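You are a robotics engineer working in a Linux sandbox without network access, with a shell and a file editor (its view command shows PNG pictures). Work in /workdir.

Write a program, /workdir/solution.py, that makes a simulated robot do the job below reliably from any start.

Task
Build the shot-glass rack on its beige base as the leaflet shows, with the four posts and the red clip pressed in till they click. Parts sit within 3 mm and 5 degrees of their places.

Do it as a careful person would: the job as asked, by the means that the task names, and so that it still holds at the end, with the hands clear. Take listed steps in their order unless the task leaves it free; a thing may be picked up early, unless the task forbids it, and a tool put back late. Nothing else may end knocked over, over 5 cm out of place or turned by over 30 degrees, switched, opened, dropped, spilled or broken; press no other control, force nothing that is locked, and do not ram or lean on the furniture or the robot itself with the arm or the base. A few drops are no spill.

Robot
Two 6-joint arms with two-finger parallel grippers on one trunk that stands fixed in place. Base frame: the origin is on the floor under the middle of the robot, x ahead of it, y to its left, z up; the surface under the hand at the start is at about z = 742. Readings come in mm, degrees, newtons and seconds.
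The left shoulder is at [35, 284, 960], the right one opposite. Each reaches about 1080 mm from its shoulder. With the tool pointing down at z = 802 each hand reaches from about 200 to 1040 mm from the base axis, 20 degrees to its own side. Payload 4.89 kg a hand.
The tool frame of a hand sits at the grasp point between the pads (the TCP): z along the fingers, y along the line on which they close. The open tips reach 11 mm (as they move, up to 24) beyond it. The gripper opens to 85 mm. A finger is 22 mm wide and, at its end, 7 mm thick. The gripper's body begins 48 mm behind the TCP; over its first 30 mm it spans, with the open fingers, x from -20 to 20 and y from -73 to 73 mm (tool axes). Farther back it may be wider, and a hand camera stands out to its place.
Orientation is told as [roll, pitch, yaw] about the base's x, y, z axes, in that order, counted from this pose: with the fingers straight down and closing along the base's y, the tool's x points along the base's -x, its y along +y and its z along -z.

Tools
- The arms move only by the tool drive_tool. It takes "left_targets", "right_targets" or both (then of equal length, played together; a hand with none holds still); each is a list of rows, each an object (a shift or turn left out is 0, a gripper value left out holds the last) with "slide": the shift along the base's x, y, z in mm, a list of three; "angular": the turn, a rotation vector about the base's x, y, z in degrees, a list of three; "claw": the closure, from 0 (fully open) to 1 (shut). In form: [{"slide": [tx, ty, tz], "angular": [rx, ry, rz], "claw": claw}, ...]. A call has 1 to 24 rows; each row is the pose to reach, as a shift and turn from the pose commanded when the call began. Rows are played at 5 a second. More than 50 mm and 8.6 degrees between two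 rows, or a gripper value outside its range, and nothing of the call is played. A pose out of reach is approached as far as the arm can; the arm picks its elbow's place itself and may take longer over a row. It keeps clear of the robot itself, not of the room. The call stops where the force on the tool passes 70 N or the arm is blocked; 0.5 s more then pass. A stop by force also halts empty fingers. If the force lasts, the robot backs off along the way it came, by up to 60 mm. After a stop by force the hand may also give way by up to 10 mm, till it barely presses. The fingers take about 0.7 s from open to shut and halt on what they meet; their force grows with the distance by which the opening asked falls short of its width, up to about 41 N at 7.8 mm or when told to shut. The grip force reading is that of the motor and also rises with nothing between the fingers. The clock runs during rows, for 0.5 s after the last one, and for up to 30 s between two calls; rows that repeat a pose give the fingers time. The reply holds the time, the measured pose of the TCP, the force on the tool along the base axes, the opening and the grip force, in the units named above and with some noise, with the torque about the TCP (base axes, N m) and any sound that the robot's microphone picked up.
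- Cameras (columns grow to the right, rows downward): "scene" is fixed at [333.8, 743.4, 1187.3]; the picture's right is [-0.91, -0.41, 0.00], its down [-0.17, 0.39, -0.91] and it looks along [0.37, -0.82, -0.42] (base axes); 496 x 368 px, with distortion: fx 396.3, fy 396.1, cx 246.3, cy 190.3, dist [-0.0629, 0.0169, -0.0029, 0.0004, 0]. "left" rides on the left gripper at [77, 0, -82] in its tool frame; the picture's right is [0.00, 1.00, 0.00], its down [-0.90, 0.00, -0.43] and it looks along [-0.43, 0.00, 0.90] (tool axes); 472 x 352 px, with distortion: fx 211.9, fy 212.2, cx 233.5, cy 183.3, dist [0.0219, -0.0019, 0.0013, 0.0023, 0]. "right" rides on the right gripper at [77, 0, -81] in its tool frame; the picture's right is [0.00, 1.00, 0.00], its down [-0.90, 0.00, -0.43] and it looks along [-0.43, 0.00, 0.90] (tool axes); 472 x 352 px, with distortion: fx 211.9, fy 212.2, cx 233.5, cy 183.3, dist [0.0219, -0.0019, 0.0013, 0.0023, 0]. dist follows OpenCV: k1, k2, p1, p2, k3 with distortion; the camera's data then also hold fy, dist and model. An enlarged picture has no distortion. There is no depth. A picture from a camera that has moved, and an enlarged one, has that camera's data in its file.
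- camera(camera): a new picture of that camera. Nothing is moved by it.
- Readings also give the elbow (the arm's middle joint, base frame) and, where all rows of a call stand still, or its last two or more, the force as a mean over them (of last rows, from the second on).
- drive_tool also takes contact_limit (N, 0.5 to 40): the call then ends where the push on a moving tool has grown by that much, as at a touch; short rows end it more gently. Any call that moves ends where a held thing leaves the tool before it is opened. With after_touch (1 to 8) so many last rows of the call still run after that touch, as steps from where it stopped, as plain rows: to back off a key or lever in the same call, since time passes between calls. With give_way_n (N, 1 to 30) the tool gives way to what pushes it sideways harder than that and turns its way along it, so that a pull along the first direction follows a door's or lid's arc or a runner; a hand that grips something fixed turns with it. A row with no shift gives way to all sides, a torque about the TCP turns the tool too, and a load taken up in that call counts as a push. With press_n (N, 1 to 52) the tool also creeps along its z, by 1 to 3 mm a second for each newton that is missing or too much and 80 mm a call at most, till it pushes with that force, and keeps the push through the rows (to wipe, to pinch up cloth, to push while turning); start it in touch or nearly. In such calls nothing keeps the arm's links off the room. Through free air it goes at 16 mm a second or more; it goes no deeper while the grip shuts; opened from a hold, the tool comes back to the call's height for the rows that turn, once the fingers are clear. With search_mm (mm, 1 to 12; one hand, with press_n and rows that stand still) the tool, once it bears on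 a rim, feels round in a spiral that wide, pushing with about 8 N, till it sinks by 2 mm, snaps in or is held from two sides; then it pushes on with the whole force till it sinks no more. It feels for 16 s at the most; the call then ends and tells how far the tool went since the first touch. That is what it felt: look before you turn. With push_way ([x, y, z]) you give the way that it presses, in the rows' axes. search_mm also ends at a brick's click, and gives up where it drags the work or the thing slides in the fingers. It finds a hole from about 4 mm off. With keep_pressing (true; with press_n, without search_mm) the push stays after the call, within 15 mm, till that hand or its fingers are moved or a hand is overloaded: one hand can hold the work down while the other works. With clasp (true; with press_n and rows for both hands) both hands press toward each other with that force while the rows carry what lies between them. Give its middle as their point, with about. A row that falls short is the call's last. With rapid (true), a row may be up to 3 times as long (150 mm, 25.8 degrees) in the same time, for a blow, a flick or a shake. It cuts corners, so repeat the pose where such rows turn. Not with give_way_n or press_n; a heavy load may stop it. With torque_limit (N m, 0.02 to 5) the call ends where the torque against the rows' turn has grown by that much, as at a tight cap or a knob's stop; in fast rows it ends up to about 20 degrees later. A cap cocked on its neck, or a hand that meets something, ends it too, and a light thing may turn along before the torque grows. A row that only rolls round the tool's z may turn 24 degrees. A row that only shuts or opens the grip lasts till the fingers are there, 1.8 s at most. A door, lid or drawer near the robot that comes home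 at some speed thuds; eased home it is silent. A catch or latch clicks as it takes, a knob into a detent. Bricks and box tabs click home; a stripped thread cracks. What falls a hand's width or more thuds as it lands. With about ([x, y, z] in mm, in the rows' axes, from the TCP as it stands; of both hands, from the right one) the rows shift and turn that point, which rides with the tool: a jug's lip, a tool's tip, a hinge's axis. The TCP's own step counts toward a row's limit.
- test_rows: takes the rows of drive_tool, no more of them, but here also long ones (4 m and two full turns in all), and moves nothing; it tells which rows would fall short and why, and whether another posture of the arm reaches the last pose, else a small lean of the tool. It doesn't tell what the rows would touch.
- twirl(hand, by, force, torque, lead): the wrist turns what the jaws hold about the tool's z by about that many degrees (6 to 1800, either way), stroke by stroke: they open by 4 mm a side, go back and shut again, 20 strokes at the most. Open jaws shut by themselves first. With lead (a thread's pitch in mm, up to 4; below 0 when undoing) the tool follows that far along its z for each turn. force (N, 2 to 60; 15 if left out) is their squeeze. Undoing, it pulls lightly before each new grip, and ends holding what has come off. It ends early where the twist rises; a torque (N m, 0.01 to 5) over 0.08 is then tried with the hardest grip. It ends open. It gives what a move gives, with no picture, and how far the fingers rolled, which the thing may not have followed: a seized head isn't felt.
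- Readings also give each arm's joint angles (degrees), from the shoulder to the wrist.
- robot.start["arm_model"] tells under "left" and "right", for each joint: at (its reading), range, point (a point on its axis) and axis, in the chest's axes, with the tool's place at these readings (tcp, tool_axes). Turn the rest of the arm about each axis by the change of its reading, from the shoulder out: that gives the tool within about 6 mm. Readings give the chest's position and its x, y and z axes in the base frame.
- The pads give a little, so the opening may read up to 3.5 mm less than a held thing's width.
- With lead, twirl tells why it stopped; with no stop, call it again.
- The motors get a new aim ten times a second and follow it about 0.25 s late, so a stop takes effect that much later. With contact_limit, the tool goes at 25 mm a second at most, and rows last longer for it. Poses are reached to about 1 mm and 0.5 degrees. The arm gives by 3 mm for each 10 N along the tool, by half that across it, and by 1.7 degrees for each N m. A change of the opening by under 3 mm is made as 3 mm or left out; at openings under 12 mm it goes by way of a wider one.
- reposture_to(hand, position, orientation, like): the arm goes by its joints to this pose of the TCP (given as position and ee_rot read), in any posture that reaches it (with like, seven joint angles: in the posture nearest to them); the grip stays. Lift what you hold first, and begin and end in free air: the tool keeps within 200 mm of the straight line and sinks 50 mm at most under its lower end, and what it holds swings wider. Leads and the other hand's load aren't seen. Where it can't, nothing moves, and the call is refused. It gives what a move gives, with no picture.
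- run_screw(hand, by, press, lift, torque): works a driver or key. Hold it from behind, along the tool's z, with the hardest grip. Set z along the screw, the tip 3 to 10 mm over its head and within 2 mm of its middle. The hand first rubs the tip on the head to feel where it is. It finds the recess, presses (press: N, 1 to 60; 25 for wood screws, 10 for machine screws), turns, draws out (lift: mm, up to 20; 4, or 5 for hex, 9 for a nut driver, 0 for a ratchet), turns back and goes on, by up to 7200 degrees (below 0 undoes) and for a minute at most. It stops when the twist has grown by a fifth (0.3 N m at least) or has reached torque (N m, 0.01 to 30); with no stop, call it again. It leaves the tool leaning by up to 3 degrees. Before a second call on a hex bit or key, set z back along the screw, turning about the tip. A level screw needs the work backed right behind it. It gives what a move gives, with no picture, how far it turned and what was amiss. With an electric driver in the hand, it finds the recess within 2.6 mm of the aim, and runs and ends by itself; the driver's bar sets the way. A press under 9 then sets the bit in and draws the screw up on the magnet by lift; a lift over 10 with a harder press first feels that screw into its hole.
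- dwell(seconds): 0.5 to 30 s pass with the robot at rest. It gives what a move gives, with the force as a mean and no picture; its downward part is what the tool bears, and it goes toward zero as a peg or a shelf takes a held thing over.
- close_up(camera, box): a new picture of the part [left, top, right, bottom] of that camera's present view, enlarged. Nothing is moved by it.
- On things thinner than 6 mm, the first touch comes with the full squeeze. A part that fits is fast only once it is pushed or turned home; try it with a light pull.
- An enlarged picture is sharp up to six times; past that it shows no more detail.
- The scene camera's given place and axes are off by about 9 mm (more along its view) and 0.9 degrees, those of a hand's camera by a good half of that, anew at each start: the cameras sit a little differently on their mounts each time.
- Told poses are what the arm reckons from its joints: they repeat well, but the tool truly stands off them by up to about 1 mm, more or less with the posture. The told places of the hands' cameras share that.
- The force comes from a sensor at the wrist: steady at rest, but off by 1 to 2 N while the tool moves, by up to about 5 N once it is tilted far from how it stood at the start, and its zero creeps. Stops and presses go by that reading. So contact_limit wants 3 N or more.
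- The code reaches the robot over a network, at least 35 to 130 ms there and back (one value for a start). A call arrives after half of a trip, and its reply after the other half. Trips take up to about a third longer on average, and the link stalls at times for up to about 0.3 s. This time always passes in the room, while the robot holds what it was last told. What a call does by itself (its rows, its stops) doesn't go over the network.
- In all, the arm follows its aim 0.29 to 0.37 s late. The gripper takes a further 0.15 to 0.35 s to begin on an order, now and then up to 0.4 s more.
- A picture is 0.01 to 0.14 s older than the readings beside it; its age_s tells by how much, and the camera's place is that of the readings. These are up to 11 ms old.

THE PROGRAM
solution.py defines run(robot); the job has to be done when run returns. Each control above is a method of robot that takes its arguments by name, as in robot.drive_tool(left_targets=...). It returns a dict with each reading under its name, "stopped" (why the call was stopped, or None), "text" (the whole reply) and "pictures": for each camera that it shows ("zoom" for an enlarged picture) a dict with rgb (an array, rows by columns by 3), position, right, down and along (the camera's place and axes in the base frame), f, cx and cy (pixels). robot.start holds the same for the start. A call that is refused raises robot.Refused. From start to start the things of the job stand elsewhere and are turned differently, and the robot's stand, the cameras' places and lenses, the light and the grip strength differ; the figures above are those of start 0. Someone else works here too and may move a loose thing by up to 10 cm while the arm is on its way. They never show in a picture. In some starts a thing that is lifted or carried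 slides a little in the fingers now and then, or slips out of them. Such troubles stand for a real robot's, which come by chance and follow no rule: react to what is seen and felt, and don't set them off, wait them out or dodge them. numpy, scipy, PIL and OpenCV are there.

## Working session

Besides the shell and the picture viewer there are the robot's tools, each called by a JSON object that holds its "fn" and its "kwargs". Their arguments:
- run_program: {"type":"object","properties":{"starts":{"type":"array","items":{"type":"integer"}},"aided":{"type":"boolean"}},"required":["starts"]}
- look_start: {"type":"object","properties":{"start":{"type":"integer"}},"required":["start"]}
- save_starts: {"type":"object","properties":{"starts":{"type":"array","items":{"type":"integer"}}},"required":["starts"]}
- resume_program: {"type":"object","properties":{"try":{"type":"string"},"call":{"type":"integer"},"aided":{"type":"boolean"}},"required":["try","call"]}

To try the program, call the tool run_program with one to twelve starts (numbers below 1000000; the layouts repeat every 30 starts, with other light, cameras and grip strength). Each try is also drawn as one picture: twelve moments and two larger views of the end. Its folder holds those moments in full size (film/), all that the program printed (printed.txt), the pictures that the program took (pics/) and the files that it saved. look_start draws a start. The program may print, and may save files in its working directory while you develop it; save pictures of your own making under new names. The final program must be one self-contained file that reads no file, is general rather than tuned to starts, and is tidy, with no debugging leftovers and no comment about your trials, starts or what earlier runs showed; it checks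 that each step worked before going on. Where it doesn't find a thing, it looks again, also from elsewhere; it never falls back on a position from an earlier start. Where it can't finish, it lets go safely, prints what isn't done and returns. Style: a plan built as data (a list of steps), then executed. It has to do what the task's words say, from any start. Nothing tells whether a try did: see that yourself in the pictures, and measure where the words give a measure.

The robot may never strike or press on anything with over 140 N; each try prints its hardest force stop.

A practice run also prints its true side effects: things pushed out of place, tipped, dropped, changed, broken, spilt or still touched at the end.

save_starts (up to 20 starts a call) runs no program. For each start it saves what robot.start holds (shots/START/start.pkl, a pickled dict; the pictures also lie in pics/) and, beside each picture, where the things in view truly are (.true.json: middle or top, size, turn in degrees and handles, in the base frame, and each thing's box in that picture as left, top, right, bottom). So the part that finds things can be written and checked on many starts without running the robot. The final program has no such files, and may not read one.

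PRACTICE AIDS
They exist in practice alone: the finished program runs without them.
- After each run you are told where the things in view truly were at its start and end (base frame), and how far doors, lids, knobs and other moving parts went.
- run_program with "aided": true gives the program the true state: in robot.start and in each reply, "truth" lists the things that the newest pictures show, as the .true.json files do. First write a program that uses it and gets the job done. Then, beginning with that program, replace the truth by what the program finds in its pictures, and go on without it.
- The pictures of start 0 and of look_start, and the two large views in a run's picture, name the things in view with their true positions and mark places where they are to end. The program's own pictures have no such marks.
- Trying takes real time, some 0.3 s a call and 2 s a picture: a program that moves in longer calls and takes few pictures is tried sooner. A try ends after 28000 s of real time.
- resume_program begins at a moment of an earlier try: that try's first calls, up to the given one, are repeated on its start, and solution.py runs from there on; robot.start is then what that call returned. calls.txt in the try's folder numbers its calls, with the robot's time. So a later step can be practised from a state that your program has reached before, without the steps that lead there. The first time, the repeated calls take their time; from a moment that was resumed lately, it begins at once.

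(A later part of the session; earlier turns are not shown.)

{"fn": "run_program", "kwargs": {"starts": [2,3,4,5,6,7,8,9], "aided": true}}

```text
start 2: the program ran to its end; ended at 819 s after 507 calls; force stops 0; side effects: none; picture: runs/011_start2/film.png
truly, at the start (base frame, mm): glass rack base middle [554.0, 102.0, 762.0], turned -8.0 degrees; long divider middle [581.0, -59.0, 771.0], turned 2.0 degrees; long divider middle [582.0, -127.0, 771.0], turned 2.0 degrees; long divider middle [585.0, -229.0, 771.0], turned 2.0 degrees; short divider middle [582.0, -93.0, 771.0], turned 2.0 degrees; short divider middle [583.0, -161.0, 771.0], turned 2.0 degrees; short divider middle [584.0, -195.0, 771.0], turned 2.0 degrees; short divider middle [586.0, -263.0, 771.0], turned 2.0 degrees; long rail middle [543.0, 319.0, 749.0], turned -2.0 degrees; short rail middle [605.0, 373.0, 749.0], turned 0.0 degrees; long rail middle [586.0, 420.0, 749.0], turned 2.0 degrees; short rail middle [682.0, 469.0, 749.0], turned 0.0 degrees; corner post middle [788.0, 291.0, 751.0], turned 25.0 degrees; corner post middle [638.0, 257.0, 751.0], turned -1.0 degrees; corner post middle [758.0, -65.0, 751.0], turned 126.0 degrees; corner post middle [813.0, 402.0, 750.0], turned -10.0 degrees
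truly, at the end (base frame, mm): glass rack base middle [553.0, 102.0, 762.0], turned -8.0 degrees; long divider middle [553.0, 106.0, 772.0], turned -8.0 degrees; long divider middle [560.0, 149.0, 772.0], turned -8.0 degrees; long divider middle [547.0, 62.0, 772.0], turned -8.0 degrees; short divider middle [619.0, 97.0, 773.0], turned 82.0 degrees; short divider middle [488.0, 115.0, 773.0], turned 82.0 degrees; short divider middle [575.0, 103.0, 773.0], turned 82.0 degrees; short divider middle [532.0, 109.0, 773.0], turned 82.0 degrees; long rail middle [567.0, 200.0, 832.0], turned -8.0 degrees; short rail middle [670.0, 90.0, 831.0], turned 82.0 degrees; long rail middle [540.0, 11.0, 832.0], turned -8.0 degrees; short rail middle [438.0, 122.0, 831.0], turned 82.0 degrees; corner post middle [683.0, 183.0, 807.0], turned -9.0 degrees; corner post middle [425.0, 28.0, 807.0], turned -97.0 degrees; corner post middle [451.0, 216.0, 807.0], turned 21.0 degrees; corner post middle [656.0, -5.0, 807.0], turned 136.0 degrees

start 3: the program ran to its end; ended at 424 s after 255 calls; force stops 0; side effects: none; picture: runs/011_start3/film.png
truly, at the start (base frame, mm): glass rack base middle [565.0, 3.0, 762.0], turned -85.0 degrees; long divider middle [502.0, -236.0, 771.0], turned 35.0 degrees; long divider middle [540.0, -292.0, 771.0], turned 35.0 degrees; long divider middle [598.0, -376.0, 771.0], turned 35.0 degrees; short divider middle [521.0, -264.0, 771.0], turned 35.0 degrees; short divider middle [560.0, -320.0, 771.0], turned 35.0 degrees; short divider middle [579.0, -348.0, 771.0], turned 35.0 degrees; short divider middle [618.0, -404.0, 771.0], turned 35.0 degrees; long rail middle [565.0, 173.0, 749.0], turned 179.0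 degrees; short rail middle [605.0, 223.0, 749.0], turned 0.0 degrees; long rail middle [579.0, 267.0, 749.0], turned 2.0 degrees; short rail middle [576.0, 328.0, 749.0], turned -6.0 degrees; corner post middle [733.0, 214.0, 751.0], turned -100.0 degrees; corner post middle [749.0, 54.0, 783.0], turned -94.0 degrees; corner post middle [745.0, 4.0, 783.0], turned -94.0 degrees; corner post middle [744.0, -86.0, 751.0], turned 170.0 degrees
truly, at the end (base frame, mm): glass rack base middle [565.0, 3.0, 762.0], turned -85.0 degrees; long divider middle [568.0, 4.0, 773.0], turned 95.0 degrees; long divider middle [612.0, 8.0, 773.0], turned 95.0 degrees; long divider middle [524.0, -1.0, 773.0], turned 95.0 degrees; short divider middle [521.0, -264.0, 771.0], turned 35.0 degrees; short divider middle [560.0, -320.0, 771.0], turned 35.0 degrees; short divider middle [579.0, -348.0, 771.0], turned 35.0 degrees; short divider middle [618.0, -404.0, 771.0], turned 35.0 degrees; long rail middle [565.0, 173.0, 749.0], turned 179.0 degrees; short rail middle [605.0, 223.0, 749.0], turned 0.0 degrees; long rail middle [579.0, 267.0, 749.0], turned 2.0 degrees; short rail middle [576.0, 328.0, 749.0], turned -6.0 degrees; corner post middle [733.0, 214.0, 751.0], turned -100.0 degrees; corner post middle [749.0, 54.0, 783.0], turned -94.0 degrees; corner post middle [745.0, 4.0, 783.0], turned -94.0 degrees; corner post middle [744.0, -86.0, 751.0], turned 170.0 degrees

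start 4: the program ran to its end; ended at 590 s after 376 calls; force stops 0; side effects: none; picture: runs/011_start4/film.png
truly, at the start (base frame, mm): glass rack base middle [593.0, 102.0, 762.0], turned 17.0 degrees; long divider middle [692.0, -136.0, 771.0], turned 21.0 degrees; long divider middle [716.0, -200.0, 771.0], turned 21.0 degrees; long divider middle [752.0, -295.0, 771.0], turned 21.0 degrees; short divider middle [704.0, -168.0, 771.0], turned 21.0 degrees; short divider middle [728.0, -232.0, 771.0], turned 21.0 degrees; short divider middle [740.0, -264.0, 771.0], turned 21.0 degrees; short divider middle [764.0, -327.0, 771.0], turned 21.0 degrees; long rail middle [715.0, 271.0, 749.0], turned 0.0 degrees; short rail middle [653.0, 318.0, 749.0], turned 3.0 degrees; long rail middle [682.0, 382.0, 749.0], turned 0.0 degrees; short rail middle [705.0, 435.0, 749.0], turned 179.0 degrees; corner post middle [792.0, 208.0, 751.0], turned 85.0 degrees; corner post middle [854.0, 165.0, 783.0], turned -89.0 degrees; corner post middle [855.0, 115.0, 783.0], turned -89.0 degrees; corner post middle [788.0, 100.0, 751.0], turned 73.0 degrees
truly, at the end (base frame, mm): glass rack base middle [593.0, 102.0, 762.0], turned 17.0 degrees; long divider middle [592.0, 105.0, 772.0], turned 18.0 degrees; long divider middle [579.0, 147.0, 772.0], turned 18.0 degrees; long divider middle [605.0, 63.0, 772.0], turned 17.0 degrees; short divider middle [571.0, 98.0, 773.0], turned 107.0 degrees; short divider middle [613.0, 111.0, 773.0], turned 107.0 degrees; short divider middle [529.0, 85.0, 773.0], turned 107.0 degrees; short divider middle [655.0, 124.0, 773.0], turned 108.0 degrees; long rail middle [715.0, 271.0, 749.0], turned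 0.0 degrees; short rail middle [653.0, 318.0, 749.0], turned 3.0 degrees; long rail middle [682.0, 382.0, 749.0], turned 0.0 degrees; short rail middle [705.0, 435.0, 749.0], turned 179.0 degrees; corner post middle [792.0, 208.0, 751.0], turned 85.0 degrees; corner post middle [854.0, 165.0, 783.0], turned -89.0 degrees; corner post middle [855.0, 115.0, 783.0], turned -89.0 degrees; corner post middle [788.0, 100.0, 751.0], turned 73.0 degrees

start 5: the program ran to its end; ended at 597 s after 341 calls; force stops 0; side effects: rack cross3 is still touched; picture: runs/011_start5/film.png
truly, at the start (base frame, mm): glass rack base middle [619.0, -98.0, 762.0], turned 91.0 degrees; long divider middle [661.0, -276.0, 771.0], turned 10.0 degrees; long divider middle [673.0, -343.0, 771.0], turned 10.0 degrees; long divider middle [691.0, -443.0, 771.0], turned 10.0 degrees; short divider middle [667.0, -310.0, 771.0], turned 10.0 degrees; short divider middle [679.0, -376.0, 771.0], turned 10.0 degrees; short divider middle [685.0, -410.0, 771.0], turned 10.0 degrees; short divider middle [697.0, -477.0, 771.0], turned 10.0 degrees; long rail middle [678.0, 105.0, 749.0], turned 1.0 degrees; short rail middle [685.0, 181.0, 749.0], turned -1.0 degrees; long rail middle [709.0, 231.0, 749.0], turned 0.0 degrees; short rail middle [747.0, 287.0, 749.0], turned -2.0 degrees; corner post middle [893.0, 186.0, 751.0], turned -126.0 degrees; corner post middle [774.0, 2.0, 783.0], turned -88.0 degrees; corner post middle [776.0, -48.0, 783.0], turned -88.0 degrees; corner post middle [841.0, -161.0, 751.0], turned 112.0 degrees
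truly, at the end (base frame, mm): glass rack base middle [618.0, -98.0, 762.0], turned 91.0 degrees; long divider middle [615.0, -98.0, 772.0], turned 91.0 degrees; long divider middle [571.0, -98.0, 772.0], turned 91.0 degrees; long divider middle [659.0, -98.0, 772.0], turned 91.0 degrees; short divider middle [615.0, -120.0, 773.0], turned 1.0 degrees; short divider middle [615.0, -76.0, 773.0], turned 1.0 degrees; short divider middle [616.0, -164.0, 773.0], turned 1.0 degrees; short divider middle [404.0, -449.0, 1070.0], turned 0.0 degrees; long rail middle [678.0, 105.0, 749.0], turned 1.0 degrees; short rail middle [685.0, 181.0, 749.0], turned -1.0 degrees; long rail middle [709.0, 231.0, 749.0], turned 0.0 degrees; short rail middle [747.0, 287.0, 749.0], turned -2.0 degrees; corner post middle [893.0, 186.0, 751.0], turned -126.0 degrees; corner post middle [774.0, 2.0, 783.0], turned -88.0 degrees; corner post middle [776.0, -48.0, 783.0], turned -88.0 degrees; corner post middle [841.0, -161.0, 751.0], turned 112.0 degrees

start 6: the program ran to its end; ended at 403 s after 247 calls; force stops 4, the hardest at 117 N; side effects: rack cross3 is still touched; picture: runs/011_start6/film.png
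truly, at the start (base frame, mm): glass rack base middle [580.0, 4.0, 762.0], turned -94.0 degrees; long divider middle [526.0, -186.0, 771.0], turned -1.0 degrees; long divider middle [524.0, -254.0, 771.0], turned -1.0 degrees; long divider middle [522.0, -356.0, 771.0], turned -1.0 degrees; short divider middle [525.0, -220.0, 771.0], turned -1.0 degrees; short divider middle [523.0, -288.0, 771.0], turned -1.0 degrees; short divider middle [523.0, -322.0, 771.0], turned -1.0 degrees; short divider middle [521.0, -390.0, 771.0], turned -1.0 degrees; long rail middle [615.0, 171.0, 749.0], turned 0.0 degrees; short rail middle [621.0, 223.0, 749.0], turned 1.0 degrees; long rail middle [705.0, 266.0, 749.0], turned -2.0 degrees; short rail middle [675.0, 356.0, 749.0], turned 8.0 degrees; corner post middle [741.0, 139.0, 751.0], turned -13.0 degrees; corner post middle [743.0, 50.0, 783.0], turned -90.0 degrees; corner post middle [745.0, -305.0, 751.0], turned 62.0 degrees; corner post middle [743.0, -50.0, 783.0], turned -90.0 degrees
truly, at the end (base frame, mm): glass rack base middle [581.0, 5.0, 762.0], turned -93.0 degrees; long divider middle [540.0, 7.0, 772.0], turned 87.0 degrees; long divider middle [628.0, 3.0, 772.0], turned 87.0 degrees; long divider middle [584.0, 5.0, 772.0], turned 87.0 degrees; short divider middle [525.0, -220.0, 771.0], turned -1.0 degrees; short divider middle [583.0, -17.0, 773.0], turned -3.0 degrees; short divider middle [584.0, 27.0, 773.0], turned -3.0 degrees; short divider middle [404.0, -450.0, 1068.0], turned 0.0 degrees; long rail middle [615.0, 171.0, 749.0], turned 0.0 degrees; short rail middle [621.0, 223.0, 749.0], turned 1.0 degrees; long rail middle [705.0, 266.0, 749.0], turned -2.0 degrees; short rail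 middle [675.0, 356.0, 749.0], turned 8.0 degrees; corner post middle [741.0, 139.0, 751.0], turned -13.0 degrees; corner post middle [743.0, 50.0, 783.0], turned -90.0 degrees; corner post middle [745.0, -305.0, 751.0], turned 62.0 degrees; corner post middle [743.0, -50.0, 783.0], turned -90.0 degrees

start 7: the program ran to its end; ended at 770 s after 480 calls; force stops 0; side effects: none; picture: runs/011_start7/film.png
truly, at the start (base frame, mm): glass rack base middle [574.0, 13.0, 762.0], turned -90.0 degrees; long divider middle [544.0, -185.0, 771.0], turned 10.0 degrees; long divider middle [556.0, -252.0, 771.0], turned 10.0 degrees; long divider middle [574.0, -353.0, 771.0], turned 10.0 degrees; short divider middle [550.0, -219.0, 771.0], turned 10.0 degrees; short divider middle [562.0, -286.0, 771.0], turned 10.0 degrees; short divider middle [568.0, -319.0, 771.0], turned 10.0 degrees; short divider middle [580.0, -386.0, 771.0], turned 10.0 degrees; long rail middle [615.0, 171.0, 749.0], turned 0.0 degrees; short rail middle [580.0, 231.0, 749.0], turned 3.0 degrees; long rail middle [615.0, 275.0, 749.0], turned 0.0 degrees; short rail middle [503.0, 331.0, 749.0], turned 178.0 degrees; corner post middle [830.0, 260.0, 750.0], turned 23.0 degrees; corner post middle [750.0, -116.0, 751.0], turned -69.0 degrees; corner post middle [747.0, 7.0, 783.0], turned -82.0 degrees; corner post middle [741.0, -349.0, 751.0], turned 3.0 degrees
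truly, at the end (base frame, mm): glass rack base middle [575.0, 14.0, 762.0], turned -90.0 degrees; long divider middle [622.0, 14.0, 772.0], turned 90.0 degrees; long divider middle [578.0, 14.0, 772.0], turned 90.0 degrees; long divider middle [533.0, 14.0, 773.0], turned 90.0 degrees; short divider middle [578.0, 36.0, 773.0], turned 0.0 degrees; short divider middle [578.0, -8.0, 773.0], turned 0.0 degrees; short divider middle [578.0, 80.0, 773.0], turned 0.0 degrees; short divider middle [578.0, -52.0, 773.0], turned 0.0 degrees; long rail middle [482.0, 14.0, 832.0], turned -90.0 degrees; short rail middle [578.0, 131.0, 831.0], turned 0.0 degrees; long rail middle [673.0, 14.0, 832.0], turned -90.0 degrees; short rail middle [577.0, -103.0, 831.0], turned 180.0 degrees; corner post middle [482.0, -103.0, 807.0], turned -14.0 degrees; corner post middle [672.0, -103.0, 807.0], turned -116.0 degrees; corner post middle [483.0, 131.0, 807.0], turned 30.0 degrees; corner post middle [673.0, 131.0, 807.0], turned -53.0 degrees

start 8: the program ran to its end; ended at 409 s after 240 calls; force stops 0; side effects: none; picture: runs/011_start8/film.png
truly, at the start (base frame, mm): glass rack base middle [573.0, 78.0, 762.0], turned -87.0 degrees; long divider middle [519.0, -109.0, 771.0], turned 4.0 degrees; long divider middle [523.0, -176.0, 771.0], turned 4.0 degrees; long divider middle [529.0, -278.0, 771.0], turned 4.0 degrees; short divider middle [521.0, -143.0, 771.0], turned 4.0 degrees; short divider middle [525.0, -210.0, 771.0], turned 4.0 degrees; short divider middle [527.0, -244.0, 771.0], turned 4.0 degrees; short divider middle [532.0, -312.0, 771.0], turned 4.0 degrees; long rail middle [562.0, 249.0, 749.0], turned 1.0 degrees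; short rail middle [592.0, 313.0, 749.0], turned 2.0 degrees; long rail middle [673.0, 365.0, 749.0], turned -1.0 degrees; short rail middle [761.0, 457.0, 749.0], turned 175.0 degrees; corner post middle [743.0, 200.0, 783.0], turned -90.0 degrees; corner post middle [743.0, 150.0, 783.0], turned -90.0 degrees; corner post middle [735.0, -78.0, 751.0], turned 116.0 degrees; corner post middle [753.0, 253.0, 751.0], turned -14.0 degrees
truly, at the end (base frame, mm): glass rack base middle [573.0, 78.0, 762.0], turned -87.0 degrees; long divider middle [518.0, -125.0, 778.0], turned 4.0 degrees; long divider middle [619.0, 81.0, 773.0], turned 93.0 degrees; long divider middle [575.0, 78.0, 773.0], turned 93.0 degrees; short divider middle [521.0, -144.0, 772.0], turned 4.0 degrees; short divider middle [525.0, -210.0, 771.0], turned 4.0 degrees; short divider middle [527.0, -244.0, 771.0], turned 4.0 degrees; short divider middle [532.0, -312.0, 771.0], turned 4.0 degrees; long rail middle [562.0, 249.0, 749.0], turned 1.0 degrees; short rail middle [592.0, 313.0, 749.0], turned 2.0 degrees; long rail middle [673.0, 365.0, 749.0], turned -1.0 degrees; short rail middle [761.0, 457.0, 749.0], turned 175.0 degrees; corner post middle [743.0, 200.0, 783.0], turned -90.0 degrees; corner post middle [743.0, 150.0, 783.0], turned -90.0 degrees; corner post middle [735.0, -78.0, 751.0], turned 116.0 degrees; corner post middle [753.0, 253.0, 751.0], turned -14.0 degrees

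start 9: the program ran to its end; ended at 789 s after 475 calls; force stops 0; side effects: none; picture: runs/011_start9/film.png
truly, at the start (base frame, mm): glass rack base middle [556.0, -10.0, 762.0], turned -96.0 degrees; long divider middle [502.0, -207.0, 771.0], turned 10.0 degrees; long divider middle [513.0, -274.0, 771.0], turned 10.0 degrees; long divider middle [530.0, -374.0, 771.0], turned 10.0 degrees; short divider middle [508.0, -240.0, 771.0], turned 10.0 degrees; short divider middle [519.0, -307.0, 771.0], turned 10.0 degrees; short divider middle [525.0, -341.0, 771.0], turned 10.0 degrees; short divider middle [536.0, -408.0, 771.0], turned 10.0 degrees; long rail middle [575.0, 172.0, 749.0], turned -5.0 degrees; short rail middle [600.0, 227.0, 749.0], turned 0.0 degrees; long rail middle [749.0, 267.0, 749.0], turned 1.0 degrees; short rail middle [675.0, 336.0, 749.0], turned -2.0 degrees; corner post middle [751.0, 185.0, 751.0], turned -172.0 degrees; corner post middle [680.0, -199.0, 751.0], turned -131.0 degrees; corner post middle [674.0, -300.0, 751.0], turned 115.0 degrees; corner post middle [743.0, -50.0, 783.0], turned -90.0 degrees
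truly, at the end (base frame, mm): glass rack base middle [556.0, -10.0, 762.0], turned -96.0 degrees; long divider middle [559.0, -11.0, 772.0], turned 84.0 degrees; long divider middle [603.0, -15.0, 772.0], turned 84.0 degrees; long divider middle [515.0, -6.0, 772.0], turned 84.0 degrees; short divider middle [561.0, 11.0, 773.0], turned -6.0 degrees; short divider middle [557.0, -33.0, 773.0], turned -6.0 degrees; short divider middle [566.0, 55.0, 773.0], turned -6.0 degrees; short divider middle [553.0, -76.0, 773.0], turned -6.0 degrees; long rail middle [654.0, -20.0, 832.0], turned -96.0 degrees; short rail middle [548.0, -128.0, 831.0], turned -6.0 degrees; long rail middle [464.0, -2.0, 832.0], turned -96.0 degrees; short rail middle [571.0, 106.0, 831.0], turned -6.0 degrees; corner post middle [665.0, 96.0, 807.0], turned 115.0 degrees; corner post middle [453.0, -118.0, 807.0], turned 171.0 degrees; corner post middle [642.0, -137.0, 807.0], turned -125.0 degrees; corner post middle [476.0, 115.0, 807.0], turned -35.0 degrees
```

```bash
cd /workdir
cat > dev/tr.sh <<'E'
#!/bin/bash
# tr.sh runtag : troubles per start
for d in /workdir/runs/$1_start*; do echo "== $(basename $d) $(tail -1 $d/log.txt)"; grep -E "TROUBLE|left the tool|thud|Error|GAVE|swayed|clicked False" $d/log.txt | cut -c1-${2:-130} | head -${3:-9}; done
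E
chmod +x dev/tr.sh; dev/tr.sh 011
```

```text
== 011_start2   819 #507 end; real 917.36 cpu 51.71
  393 #244 swayed [ 0.4  0.4 -3.1  0.1  0.1 -0.1]
== 011_start3   424 #255 end; real 531.08 cpu 146.88
  177 #108 TROUBLE the short divider is not where it was
  227 #137 TROUBLE the short divider is not where it was
  275 #166 TROUBLE the short divider is not where it was
  321 #195 TROUBLE the short divider is not where it was
  371 #224 TROUBLE the short divider is not where it was
  420 #253 TROUBLE the short divider is not where it was
  420 #253 GAVE UP short divider
== 011_start4   590 #376 end; real 693.03 cpu 132.09
  392 #257 TROUBLE the clip is not where it was
  438 #285 TROUBLE the clip is not where it was
  487 #314 TROUBLE the clip is not where it was
  538 #344 TROUBLE the clip is not where it was
  587 #374 TROUBLE the clip is not where it was
  587 #374 GAVE UP clip
== 011_start5   597 #341 end; real 816.77 cpu 64.34
  310 #187 swayed [  0.3  -0.1 -50.1  -0.3  -0.3  -0.1]
  321 #193 swayed [  0.5  -0.7 -49.7   0.1  -0.1  -0. ]
  332 #199 swayed [  0.3   0.3 -49.8  -0.4   0.1  -0.5]
  333 #200 TROUBLE the short divider does not go into its seat
  377 #222 swayed [  0.   -0.3 -49.7   0.1  -0.2  -0.3]
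  388 #228 swayed [  0.1  -0.1 -49.3   0.3   0.2  -0.1]
  397 #234 swayed [ -0.2  -0.3 -49.7  -0.1   0.   -0.1]
  398 #235 TROUBLE the short divider does not go into its seat
  444 #257 swayed [  0.1  -1.  -49.2   0.    0.    0.2]
== 011_start6   403 #247 end; real 510.92 cpu 58.94
  181 #112     R {}  gap 0.00 F [-0.9, -1.1, 0.2] z 872.20 stopped in row 3 (right hand): the held thing left the tool; the comman
  181 #112 TROUBLE the short divider slipped out of the jaws
  254 #157 swayed [  0.3  -0.3 -16.8  -0.3  -0.1  -0.1]
  263 #163 swayed [  0.1  -0.1 -18.6   0.    0.1  -0.3]
  332 #210 TROUBLE the rack is not where it was
  358 #222 TROUBLE stopped in row 4 (left hand): the force on the tool passed its limit at 98 N (the readings are from after the s
  363 #226 TROUBLE stopped in row 3 (right hand): the force on the tool passed its limit at 117 N (the readings are from after the
  391 #240 TROUBLE stopped in row 4 (left hand): the force on the tool passed its limit at 76 N (the readings are from after the s
  396 #244 TROUBLE stopped in row 3 (left hand): the force on the tool passed its limit at 116 N (the readings are from after the 
== 011_start7   770 #480 end; real 832.88 cpu 48.97
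  687 #424 swayed [-0.4  0.2 -4.3 -0.8 -0.2  0.1]
== 011_start8   409 #240 end; real 516.59 cpu 155.37
  151 #93     R {}  gap 0.00 F [-0.3, -0.5, 0.0] z 871.80 stopped in row 3 (right hand): the held thing left the tool; the command
  151 #93 TROUBLE the long divider slipped out of the jaws
  201 #122 TROUBLE the long divider is not where it was
  252 #151 TROUBLE the long divider is not where it was
  305 #180 TROUBLE the long divider is not where it was
  354 #209 TROUBLE the long divider is not where it was
  405 #238 TROUBLE the long divider is not where it was
  405 #238 GAVE UP long divider
== 011_start9   789 #475 end; real 875.37 cpu 46.69
  315 #187 swayed [ -0.   -0.1 -13.7  -0.1   0.2   0.1]
  741 #447 swayed [-0.4 -0.   0.1  0.1  0.8 -0. ]
  778 #469 swayed [ 0.3 -0.3  0.2  0.1  0.9 -0. ]
```

```bash
cd /workdir && wc -l src/*.py dev/*.py && cat src/a_geometry.py src/b_shapes.py
```

```text
    65 src/a_geometry.py
   298 src/b_shapes.py
   476 src/c_vision.py
   151 src/d_arms.py
   181 src/e_grasps.py
   298 src/f_builder.py
    22 src/g_plan.py
    59 dev/base.py
    83 dev/debug.py
    64 dev/geo.py
    29 dev/lib.py
    13 dev/m.py
    26 dev/m3.py
     9 dev/m4.py
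    34 dev/m5.py
    20 dev/measure1.py
    27 dev/measure2.py
    16 dev/mont.py
    25 dev/rect.py
    32 dev/survey.py
    10 dev/sv.py
    30 dev/t1.py
    10 dev/t10.py
     7 dev/t11.py
    24 dev/t12.py
    11 dev/t2.py
    13 dev/t3.py
    12 dev/t4.py
    11 dev/t5.py
    11 dev/t6.py
     7 dev/t7.py
    14 dev/t8.py
    18 dev/t9.py
     5 dev/vs.py
  2111 total
"""Builds the shot-glass rack in the leaflet's order: dividers, clip, posts, rails.

Parts are found by fitting their known edges to the hand cameras' pictures. The cameras are
first calibrated on the rack's base. A part that lies on its side is passed to the other hand
to get it upright. Poses are 4 x 4 matrices; units are mm, degrees and newtons.
"""
import functools
import itertools
import re
from collections import namedtuple

import cv2
import numpy as np
from numpy.linalg import inv, norm
from scipy.optimize import least_squares
from scipy.spatial.transform import Rotation


class Trouble(Exception):
    """A step did not work out."""


# ---------------------------------------------------------------- rigid motions

def pose(xyz=(0, 0, 0), rpy=(0, 0, 0)):
    T = np.eye(4)
    T[:3, :3] = Rotation.from_euler("xyz", rpy, degrees=True).as_matrix()
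    T[:3, 3] = xyz
    return T


def turn(roll=0, pitch=0, yaw=0):
    return pose(rpy=(roll, pitch, yaw))


def from_vector(v):
    """The pose for a shift and a rotation vector."""
    T = np.eye(4)
    T[:3, :3] = Rotation.from_rotvec(v[3:], degrees=True).as_matrix()
    T[:3, 3] = v[:3]
    return T


def difference(T, T0):
    """The shift and rotation vector that lead from T0 to T."""
    rotation = Rotation.from_matrix(T[:3, :3] @ T0[:3, :3].T)
    return np.r_[T[:3, 3] - T0[:3, 3], rotation.as_rotvec(degrees=True)]


def apply(T, points):
    return np.asarray(points, float) @ T[:3, :3].T + T[:3, 3]


def raised(T, height):
    return pose((0, 0, height)) @ T


def unit(v):
    return v / np.maximum(norm(v, axis=-1, keepdims=True), 1e-9)


def wrap(degrees):
    return (degrees + 180) % 360 - 180


# ---------------------------------------------------------------- shapes

# A mark is a sample of an edge: point, tangent, normal of its face (0: any) and the side on
# which that face lies (1: left of the tangent, -1: right of it, 0: not used).

def line(a, b, count, normal=(0, 0, 0), side=0):
    a, b = np.array(a, float), np.array(b, float)
    return [np.r_[a + (b - a) * t, unit(b - a), normal, side]
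            for t in (np.arange(count) + 0.5) / count]


def rectangle(centre, size, counts, side=1):
    """The rim of a level face (side 1) or of a hole in one (side -1)."""
    marks = []
    for k, (out_x, out_y) in enumerate([(0, -1), (1, 0), (0, 1), (-1, 0)]):
        middle = np.add(centre, (out_x * size[0] / 2, out_y * size[1] / 2, 0))
        half = 0.42 * size[k % 2] * np.array([-out_y, out_x, 0])
        marks += line(middle - half, middle + half, counts[k % 2], (0, 0, 1), side)
    return marks


def ring(centre, radius, count, normal=(0, 0, 1), side=-1):
    angles = np.arange(count) * 2 * np.pi / count
    return [np.r_[np.add(centre, (radius * c, radius * s, 0)), -s, c, 0, normal, side]
            for c, s in zip(np.cos(angles), np.sin(angles))]


def carried(T, marks):
    """The marks, moved by T."""
    marks = np.array(marks)
    marks[:, :9] = (marks[:, :9].reshape(-1, 3, 3) @ T[:3, :3].T).reshape(-1, 9)
    marks[:, :3] += T[:3, 3]
    return marks


def box(x, y, z):
    return np.sort([x, y, z], axis=1).T.astype(float)


def box_edges(corners, count):
    marks = []
    for axis, i, j in itertools.product(range(3), (0, 1), (0, 1)):
        ends = np.zeros((2, 3))
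        ends[:, axis] = corners[:, axis] + (1.5, -1.5)
        ends[:, axis - 1], ends[:, axis - 2] = corners[i, axis - 1], corners[j, axis - 2]
        marks += line(ends[0], ends[1], count)
    return marks


class Shape:
    """A solid made of boxes and of rods (radius, z0, z1) about its z axis."""

    def __init__(self, boxes=(), rods=(), marks=(), spots=(), colour="grey", axis=0):
        self.boxes = np.reshape(boxes, (-1, 2, 3))
        self.rods = rods
        self.marks = np.reshape(marks, (-1, 10))
        self.spots = np.reshape(spots, (-1, 3))
        self.colour = colour
        self.axis = axis
        round_bounds = [box((-r, r), (-r, r), (z0, z1)) for r, z0, z1 in rods]
        self.bounds = np.reshape([*self.boxes, *round_bounds], (-1, 2, 3))
        self.low, self.high = self.bounds.min((0, 1)), self.bounds.max((0, 1))
        self.middle = (self.low + self.high) / 2
        self.radius = norm(self.high - self.middle)

    def marks_from(self, eye):
        """The marks, with the outlines that the rods show to this eye."""
        marks = [self.marks]
        for r, z0, z1 in self.rods:
            spread = np.arccos(min(1, r / max(np.hypot(eye[0], eye[1]), 1e-9)))
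            for angle in np.arctan2(eye[1], eye[0]) + np.array([spread, -spread]):
                x, y = r * np.cos(angle), r * np.sin(angle)
                marks += line((x, y, z0 + 1), (x, y, z1 - 1), int((z1 - z0) / 3))
        return np.vstack(marks)

    def hides(self, points, eye, grow=-0.15):
        """Which of the points the solid hides from the eye, all in its own frame."""
        rays = eye - points
        rays[np.abs(rays) < 1e-6] = 1e-6
        a = (self.boxes[:, :1] - grow - points) / rays
        b = (self.boxes[:, 1:] + grow - points) / rays
        enter, leave = np.minimum(a, b).max(2), np.maximum(a, b).min(2)
        hidden = (np.maximum(enter, 0) < np.minimum(leave, 1)).any(0)
        for r, z0, z1 in self.rods:
            level = (rays[:, :2] ** 2).sum(1)
            nearest = -(points[:, :2] * rays[:, :2]).sum(1) / level
            square = nearest ** 2 - ((points[:, :2] ** 2).sum(1) - (r + grow) ** 2) / level
            half = np.sqrt(np.maximum(square, 0))
            a, b = (np.array([[z0 - grow], [z1 + grow]]) - points[:, 2]) / rays[:, 2]
            enter = np.maximum(nearest - half, np.minimum(a, b))
            leave = np.minimum(nearest + half, np.maximum(a, b))
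            hidden |= np.maximum(enter, 0) < np.minimum(leave, 1)
        return hidden

    def distance(self, points):
        """From each point to the solid; below zero inside it."""
        def outside(excess):
            return norm(np.maximum(excess, 0), axis=-1) + np.minimum(excess.max(-1), 0)

        found = list(outside(np.maximum(self.boxes[:, :1] - points, points - self.boxes[:, 1:])))
        for r, z0, z1 in self.rods:
            height = np.maximum(z0 - points[:, 2], points[:, 2] - z1)
            found.append(outside(np.c_[norm(points[:, :2], axis=1) - r, height]))
        return np.min(found, axis=0)

    def skin(self):
        """Points that cover the surface."""
        points = []
        for low, high in self.boxes:
            counts = np.clip(np.ceil((high - low) / 7), 1, 4 + (high - low) // 25).astype(int) + 1
            grid = np.array(list(itertools.product(*map(np.linspace, low, high, counts))))
            points.extend(grid[((grid == low) | (grid == high)).any(1)])
        for r, z0, z1 in self.rods:
            points += [mark[:3] for z in np.linspace(z0, z1, 4) for mark in ring((0, 0, z), r, 10)]
        return np.array(points)

    def clearance(self, T, other, other_T, enough=30):
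        """The gap between this solid at pose T and another, as far as it is less than enough."""
        relative = inv(other_T) @ T
        if norm(apply(relative, self.middle) - other.middle) > self.radius + other.radius + enough:
            return enough
        points = apply(relative, self.skin)
        points = points[((points > other.low - enough) & (points < other.high + enough)).all(1)]
        if not len(points):
            return enough
        return min(enough, other.distance(points).min(),
                   self.distance(apply(inv(relative), other.skin)).min())


CORNERS = [(x, y) for x in (-117, 117) for y in (-95, 95)]


def base_shape():
    boxes = [box((-20, 20), (-112, -90), (0, 20)), box((-11, 11), (-104.5, -99.5), (20, 33)),
             box((-108, 108), (-86, 86), (0, 6))]
    marks = rectangle((0, -101, 20), (40, 22), (10, 5))
    del marks[15:25]
    spots = [(x, -108, 20) for x in (-14, 0, 14)]
    for x, y in CORNERS:
        boxes.append(box((x - 11, x + 11), (y - 11, y + 11), (0, 42)))
        marks += rectangle((x, y, 42), (22, 22), (4, 4)) + ring((x, y, 42), 5.65, 12)
        spots += [(x + dx, y + dy, 42) for dx in (-7, 7) for dy in (-7, 7)]
    for s in (-1, 1):
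        boxes += [box((108 * s, 112 * s), (-84, 84), (0, 42)),
                  box((-106, 106), (86 * s, 90 * s), (0, 42))]
        spots += [(110 * s, t, 42) for t in (-66, -22, 22, 66)]
        spots += [(t, 88 * s, 42) for t in (-88, -44, 0, 44, 88)]
    marks += rectangle((0, 0, 42), (224, 180), (24, 20))
    marks += rectangle((0, 0, 42), (216, 172), (14, 12), -1)
    for x, y in itertools.product(range(-77, 78, 22), range(-55, 56, 22)):
        marks += rectangle((x, y, 6), (16, 16), (1, 1), -1)
    return Shape(boxes, marks=marks, spots=spots, colour="beige")


def divider_shape(length, notches, notches_up, colour):
    end = length / 2
    stops = [-end - 2.5, *notches, end + 2.5]
    teeth = [(a + 2.5, b - 2.5) for a, b in zip(stops, stops[1:])]
    whole = [(-end, end)]
    upper, lower = (teeth, whole) if notches_up else (whole, teeth)
    boxes, marks = [], []
    for spans, rim, inward in ((upper, 50, -1), (lower, 0, 1)):
        for a, b in spans:
            boxes += [box((a, b), (-2, 2), (25, rim + 3 * inward)),
                      box((a + 3, b - 3), (-2, 2), (25 + inward, rim))]
            count = int((b - a) / 8)
            if rim:
                marks += rectangle(((a + b) / 2, 0, rim), (b - a - 4, 4), (count, 0))
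            for s in (-1, 1):
                marks += line((a + 4, 2 * s, rim), (b - 4, 2 * s, rim), count // 2, (0, s, 0))
                for x, y in itertools.product((a, b), (-2, 2)):
                    marks += line((x, y, 25 - 3 * inward), (x, y, rim + 4 * inward), 4, (0, s, 0))
    for s in (-1, 1):
        marks += line((end * s, -1.2, 47), (end * s, 1.2, 47), 5, (0, 0, 1), s)
    spots = [(x, 0, 47) for a, b in teeth for x in (a + 6, b - 6)]
    return Shape(boxes, marks=marks, spots=spots, colour=colour)


def rail_shape(length, lug_top, colour):
    hole, side = length / 2 - 11, int(colour != "grey")
    boxes = [box((11 - hole, hole - 11), (-11, 11), (0, 16))]
    marks = []
    for T, top in ((pose(), lug_top), (pose((0, 0, 16), (180, 0, 0)), 24 - lug_top)):
        face = rectangle((0, 0, 16), (length - 44, 22), (24, 6 * (top < 16)), side)
        for s in (-1, 1):
            face += rectangle((s * hole, 0, top), (22, 22), (4, 0), side)
            face += line((s * length / 2, -9, top), (s * length / 2, 9, top), 6, (0, 0, 1), s * side)
            face += ring((s * hole, 0, top), 4.55, 14, side=-side)
        marks.extend(carried(T, face))
    for s in (-1, 1):
        boxes.append(box((s * hole - 11, s * hole + 11), (-11, 11), (lug_top - 8, lug_top)))
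        for z in (0, 16):
            marks += line((15 - hole, 11 * s, z), (hole - 15, 11 * s, z), 8, (0, s, 0))
        for x, z in ((length / 2, lug_top), (hole - 11, 24 - lug_top)):
            for end in (-x, x):
                marks += line((end, 11 * s, z - 7), (end, 11 * s, z - 1), 3, (0, s, 0))
    spots = [(x, 0, 15) for x in np.linspace(20 - hole, hole - 20, 9)]
    return Shape(boxes, marks=marks, spots=spots, colour=colour)


def post_shape():
    marks = []
    for z, radius, count in [(0, 3.2, 10), (12, 10, 24), (52, 10, 24), (71, 2.2, 10)]:
        marks += ring((0, 0, z), radius, count, (0, 0, 0), 0)
    return Shape(rods=[(5.5, 2.5, 12), (10, 12, 52), (4, 52, 69), (2.2, 0, 2.5), (2.2, 69, 71)],
                 marks=marks, spots=[(0, 0, z) for z in (20, 32, 44)], axis=2)


def clip_shape():
    block, fin = box((-18, 18), (-10, 10), (0, 15)), box((-17.7, 17.7), (-3, 3), (15, 37))
    spots = [(x, 0, z) for x in (-12, 0, 12) for z in (7, 20, 31)]
    return Shape([block, fin], marks=box_edges(block, 6) + box_edges(fin, 5), spots=spots,
                 colour="red")


def post_holder_shape():
    marks = rectangle((0, 0, 18.5), (186, 38), (16, 8), 1)
    return Shape([box((-93, 93), (-19, 19), (0, 18.5))], marks=marks,
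                 spots=[(x, 0, 18.5) for x in (-50, 0, 50)])


def divider_holder_shape():
    boxes, marks = [box((-74, 74), (-119.5, 119.5), (0, 5))], []
    for x in (-66, 66):
        boxes.append(box((x - 8, x + 8), (-119.5, 119.5), (5, 20)))
        for y in range(-85, 86, 34):
            marks += rectangle((x, y, 20), (16, 29), (1, 3))
        for y in (-112, 112):
            marks += rectangle((x, y, 20), (16, 15), (3, 2))
    for y in (-119.5, 119.5):
        marks += line((-55, y, 5), (55, y, 5), 6, (0, 0, 1))
    spots = [(x, y, 20) for x in (-66, 66) for y in range(-85, 86, 34)]
    return Shape(boxes, marks=marks, spots=spots)


def pump_stand_shape():
    """The neighbouring job's stand, with the room that its pumps take."""
    return Shape([box((-87.5, 87.5), (-58, 58), (0, 26)), box((-75, 75), (-44, 44), (26, 135))],
                 marks=rectangle((0, 0, 26), (175, 116), (16, 12), 0),
                 spots=[(x, y, 26) for x in (-83, 83) for y in (-53, 53)])


def leaflet_shape():
    marks = []
    for y in (0, 8, 95, 182, 269, 297):
        marks += line((-200, y, 0), (200, y, 0), 16)
    for x in (-210, -201, -67, 67, 201, 210):
        marks += line((x, 8, 0), (x, 269, 0), 8)
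    return Shape([box((-210, 210), (0, 297), (-60, 0))], marks=marks,
                 spots=[(x, 4, 0) for x in (-150, 0, 150)])


def fingertip(gap):
    """How far the fingertips reach beyond the TCP at this opening."""
    return -33 + np.sqrt(57 ** 2 - (gap / 2 - 5.4) ** 2)


@functools.cache
def gripper_shape(gap, whole=True):
    """The hand at this opening; if not whole, only what its own camera can see of it."""
    tip, half = fingertip(gap), gap / 2
    boxes = [box((-20, 20), (-42, 42), (-90, -46))]
    if whole:
        boxes += [box((-38, 38), (-38, 38), (-200, -88)), box((-55, -33), (-25, 25), (-122, -75)),
                  box((38, 100), (-22, 22), (-116, -78)), box((-60, 60), (-60, 60), (-300, -190))]
    for s in (-1, 1):
        boxes += [box((-11, 11), (s * half, s * (half + 7)), (tip - 6, tip)),
                  box((-11, 11), (s * half, s * (half + 11.5)), (tip - 38, tip - 6)),
                  box((-14, 14), (s * half, s * (half + 32)), (tip - 54, tip - 38)),
                  box((-19, 19), (s * 5, s * (half * 0.55 + 50)), (-48, tip - 54)),
                  box((-19, 19), (s * 5, s * (half * 0.25 + 63)), (-76 - half * 0.4, -48))]
    return Shape(boxes)


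# A way in which a thing can rest: its pose over the table, and the turns that are searched.
Rest = namedtuple("Rest", "pose yaws")
Kind = namedtuple("Kind", "shape rests count")
LEVEL = Rest(pose(), range(0, 180, 2))
IN_HOLDER = Rest(pose((0, 0, 5)), range(0, 180, 2))
KINDS = {
    "base": Kind(base_shape(), [Rest(pose(), range(0, 360, 2))], 1),
    "leaflet": Kind(leaflet_shape(), [Rest(pose((0, 0, 4), (60, 0, 0)), range(250, 290))], 1),
    "pump stand": Kind(pump_stand_shape(), [Rest(pose(), range(-20, 20, 2))], 1),
    "long divider": Kind(divider_shape(215, (-66, -22, 22, 66), True, "blue"), [IN_HOLDER], 3),
    "short divider": Kind(divider_shape(171, (-44, 0, 44), False, "green"), [IN_HOLDER], 4),
    "divider holder": Kind(divider_holder_shape(), [LEVEL], 1),
    "long rail": Kind(rail_shape(256, 8, "beige"), [LEVEL], 2),
    "short rail": Kind(rail_shape(212, 16, "grey"), [LEVEL], 2),
    "clip": Kind(clip_shape(), [Rest(pose(), range(0, 180, 10)),
                                Rest(pose((0, 18, 10), (90, 0, 0)), range(0, 360, 10)),
                                Rest(pose((0, 17, 14.1), (107.7, 0, 0)), range(0, 360, 10))], 1),
    "post holder": Kind(post_holder_shape(), [LEVEL], 1),
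    "post": Kind(post_shape(), [Rest(pose((0, 32, 10), (90, 0, 0)), range(0, 360, 6))], 4),
}
HOLDER_HOLES = [pose((x, 0, 6.5)) for x in (-75, -25, 25, 75)]
```

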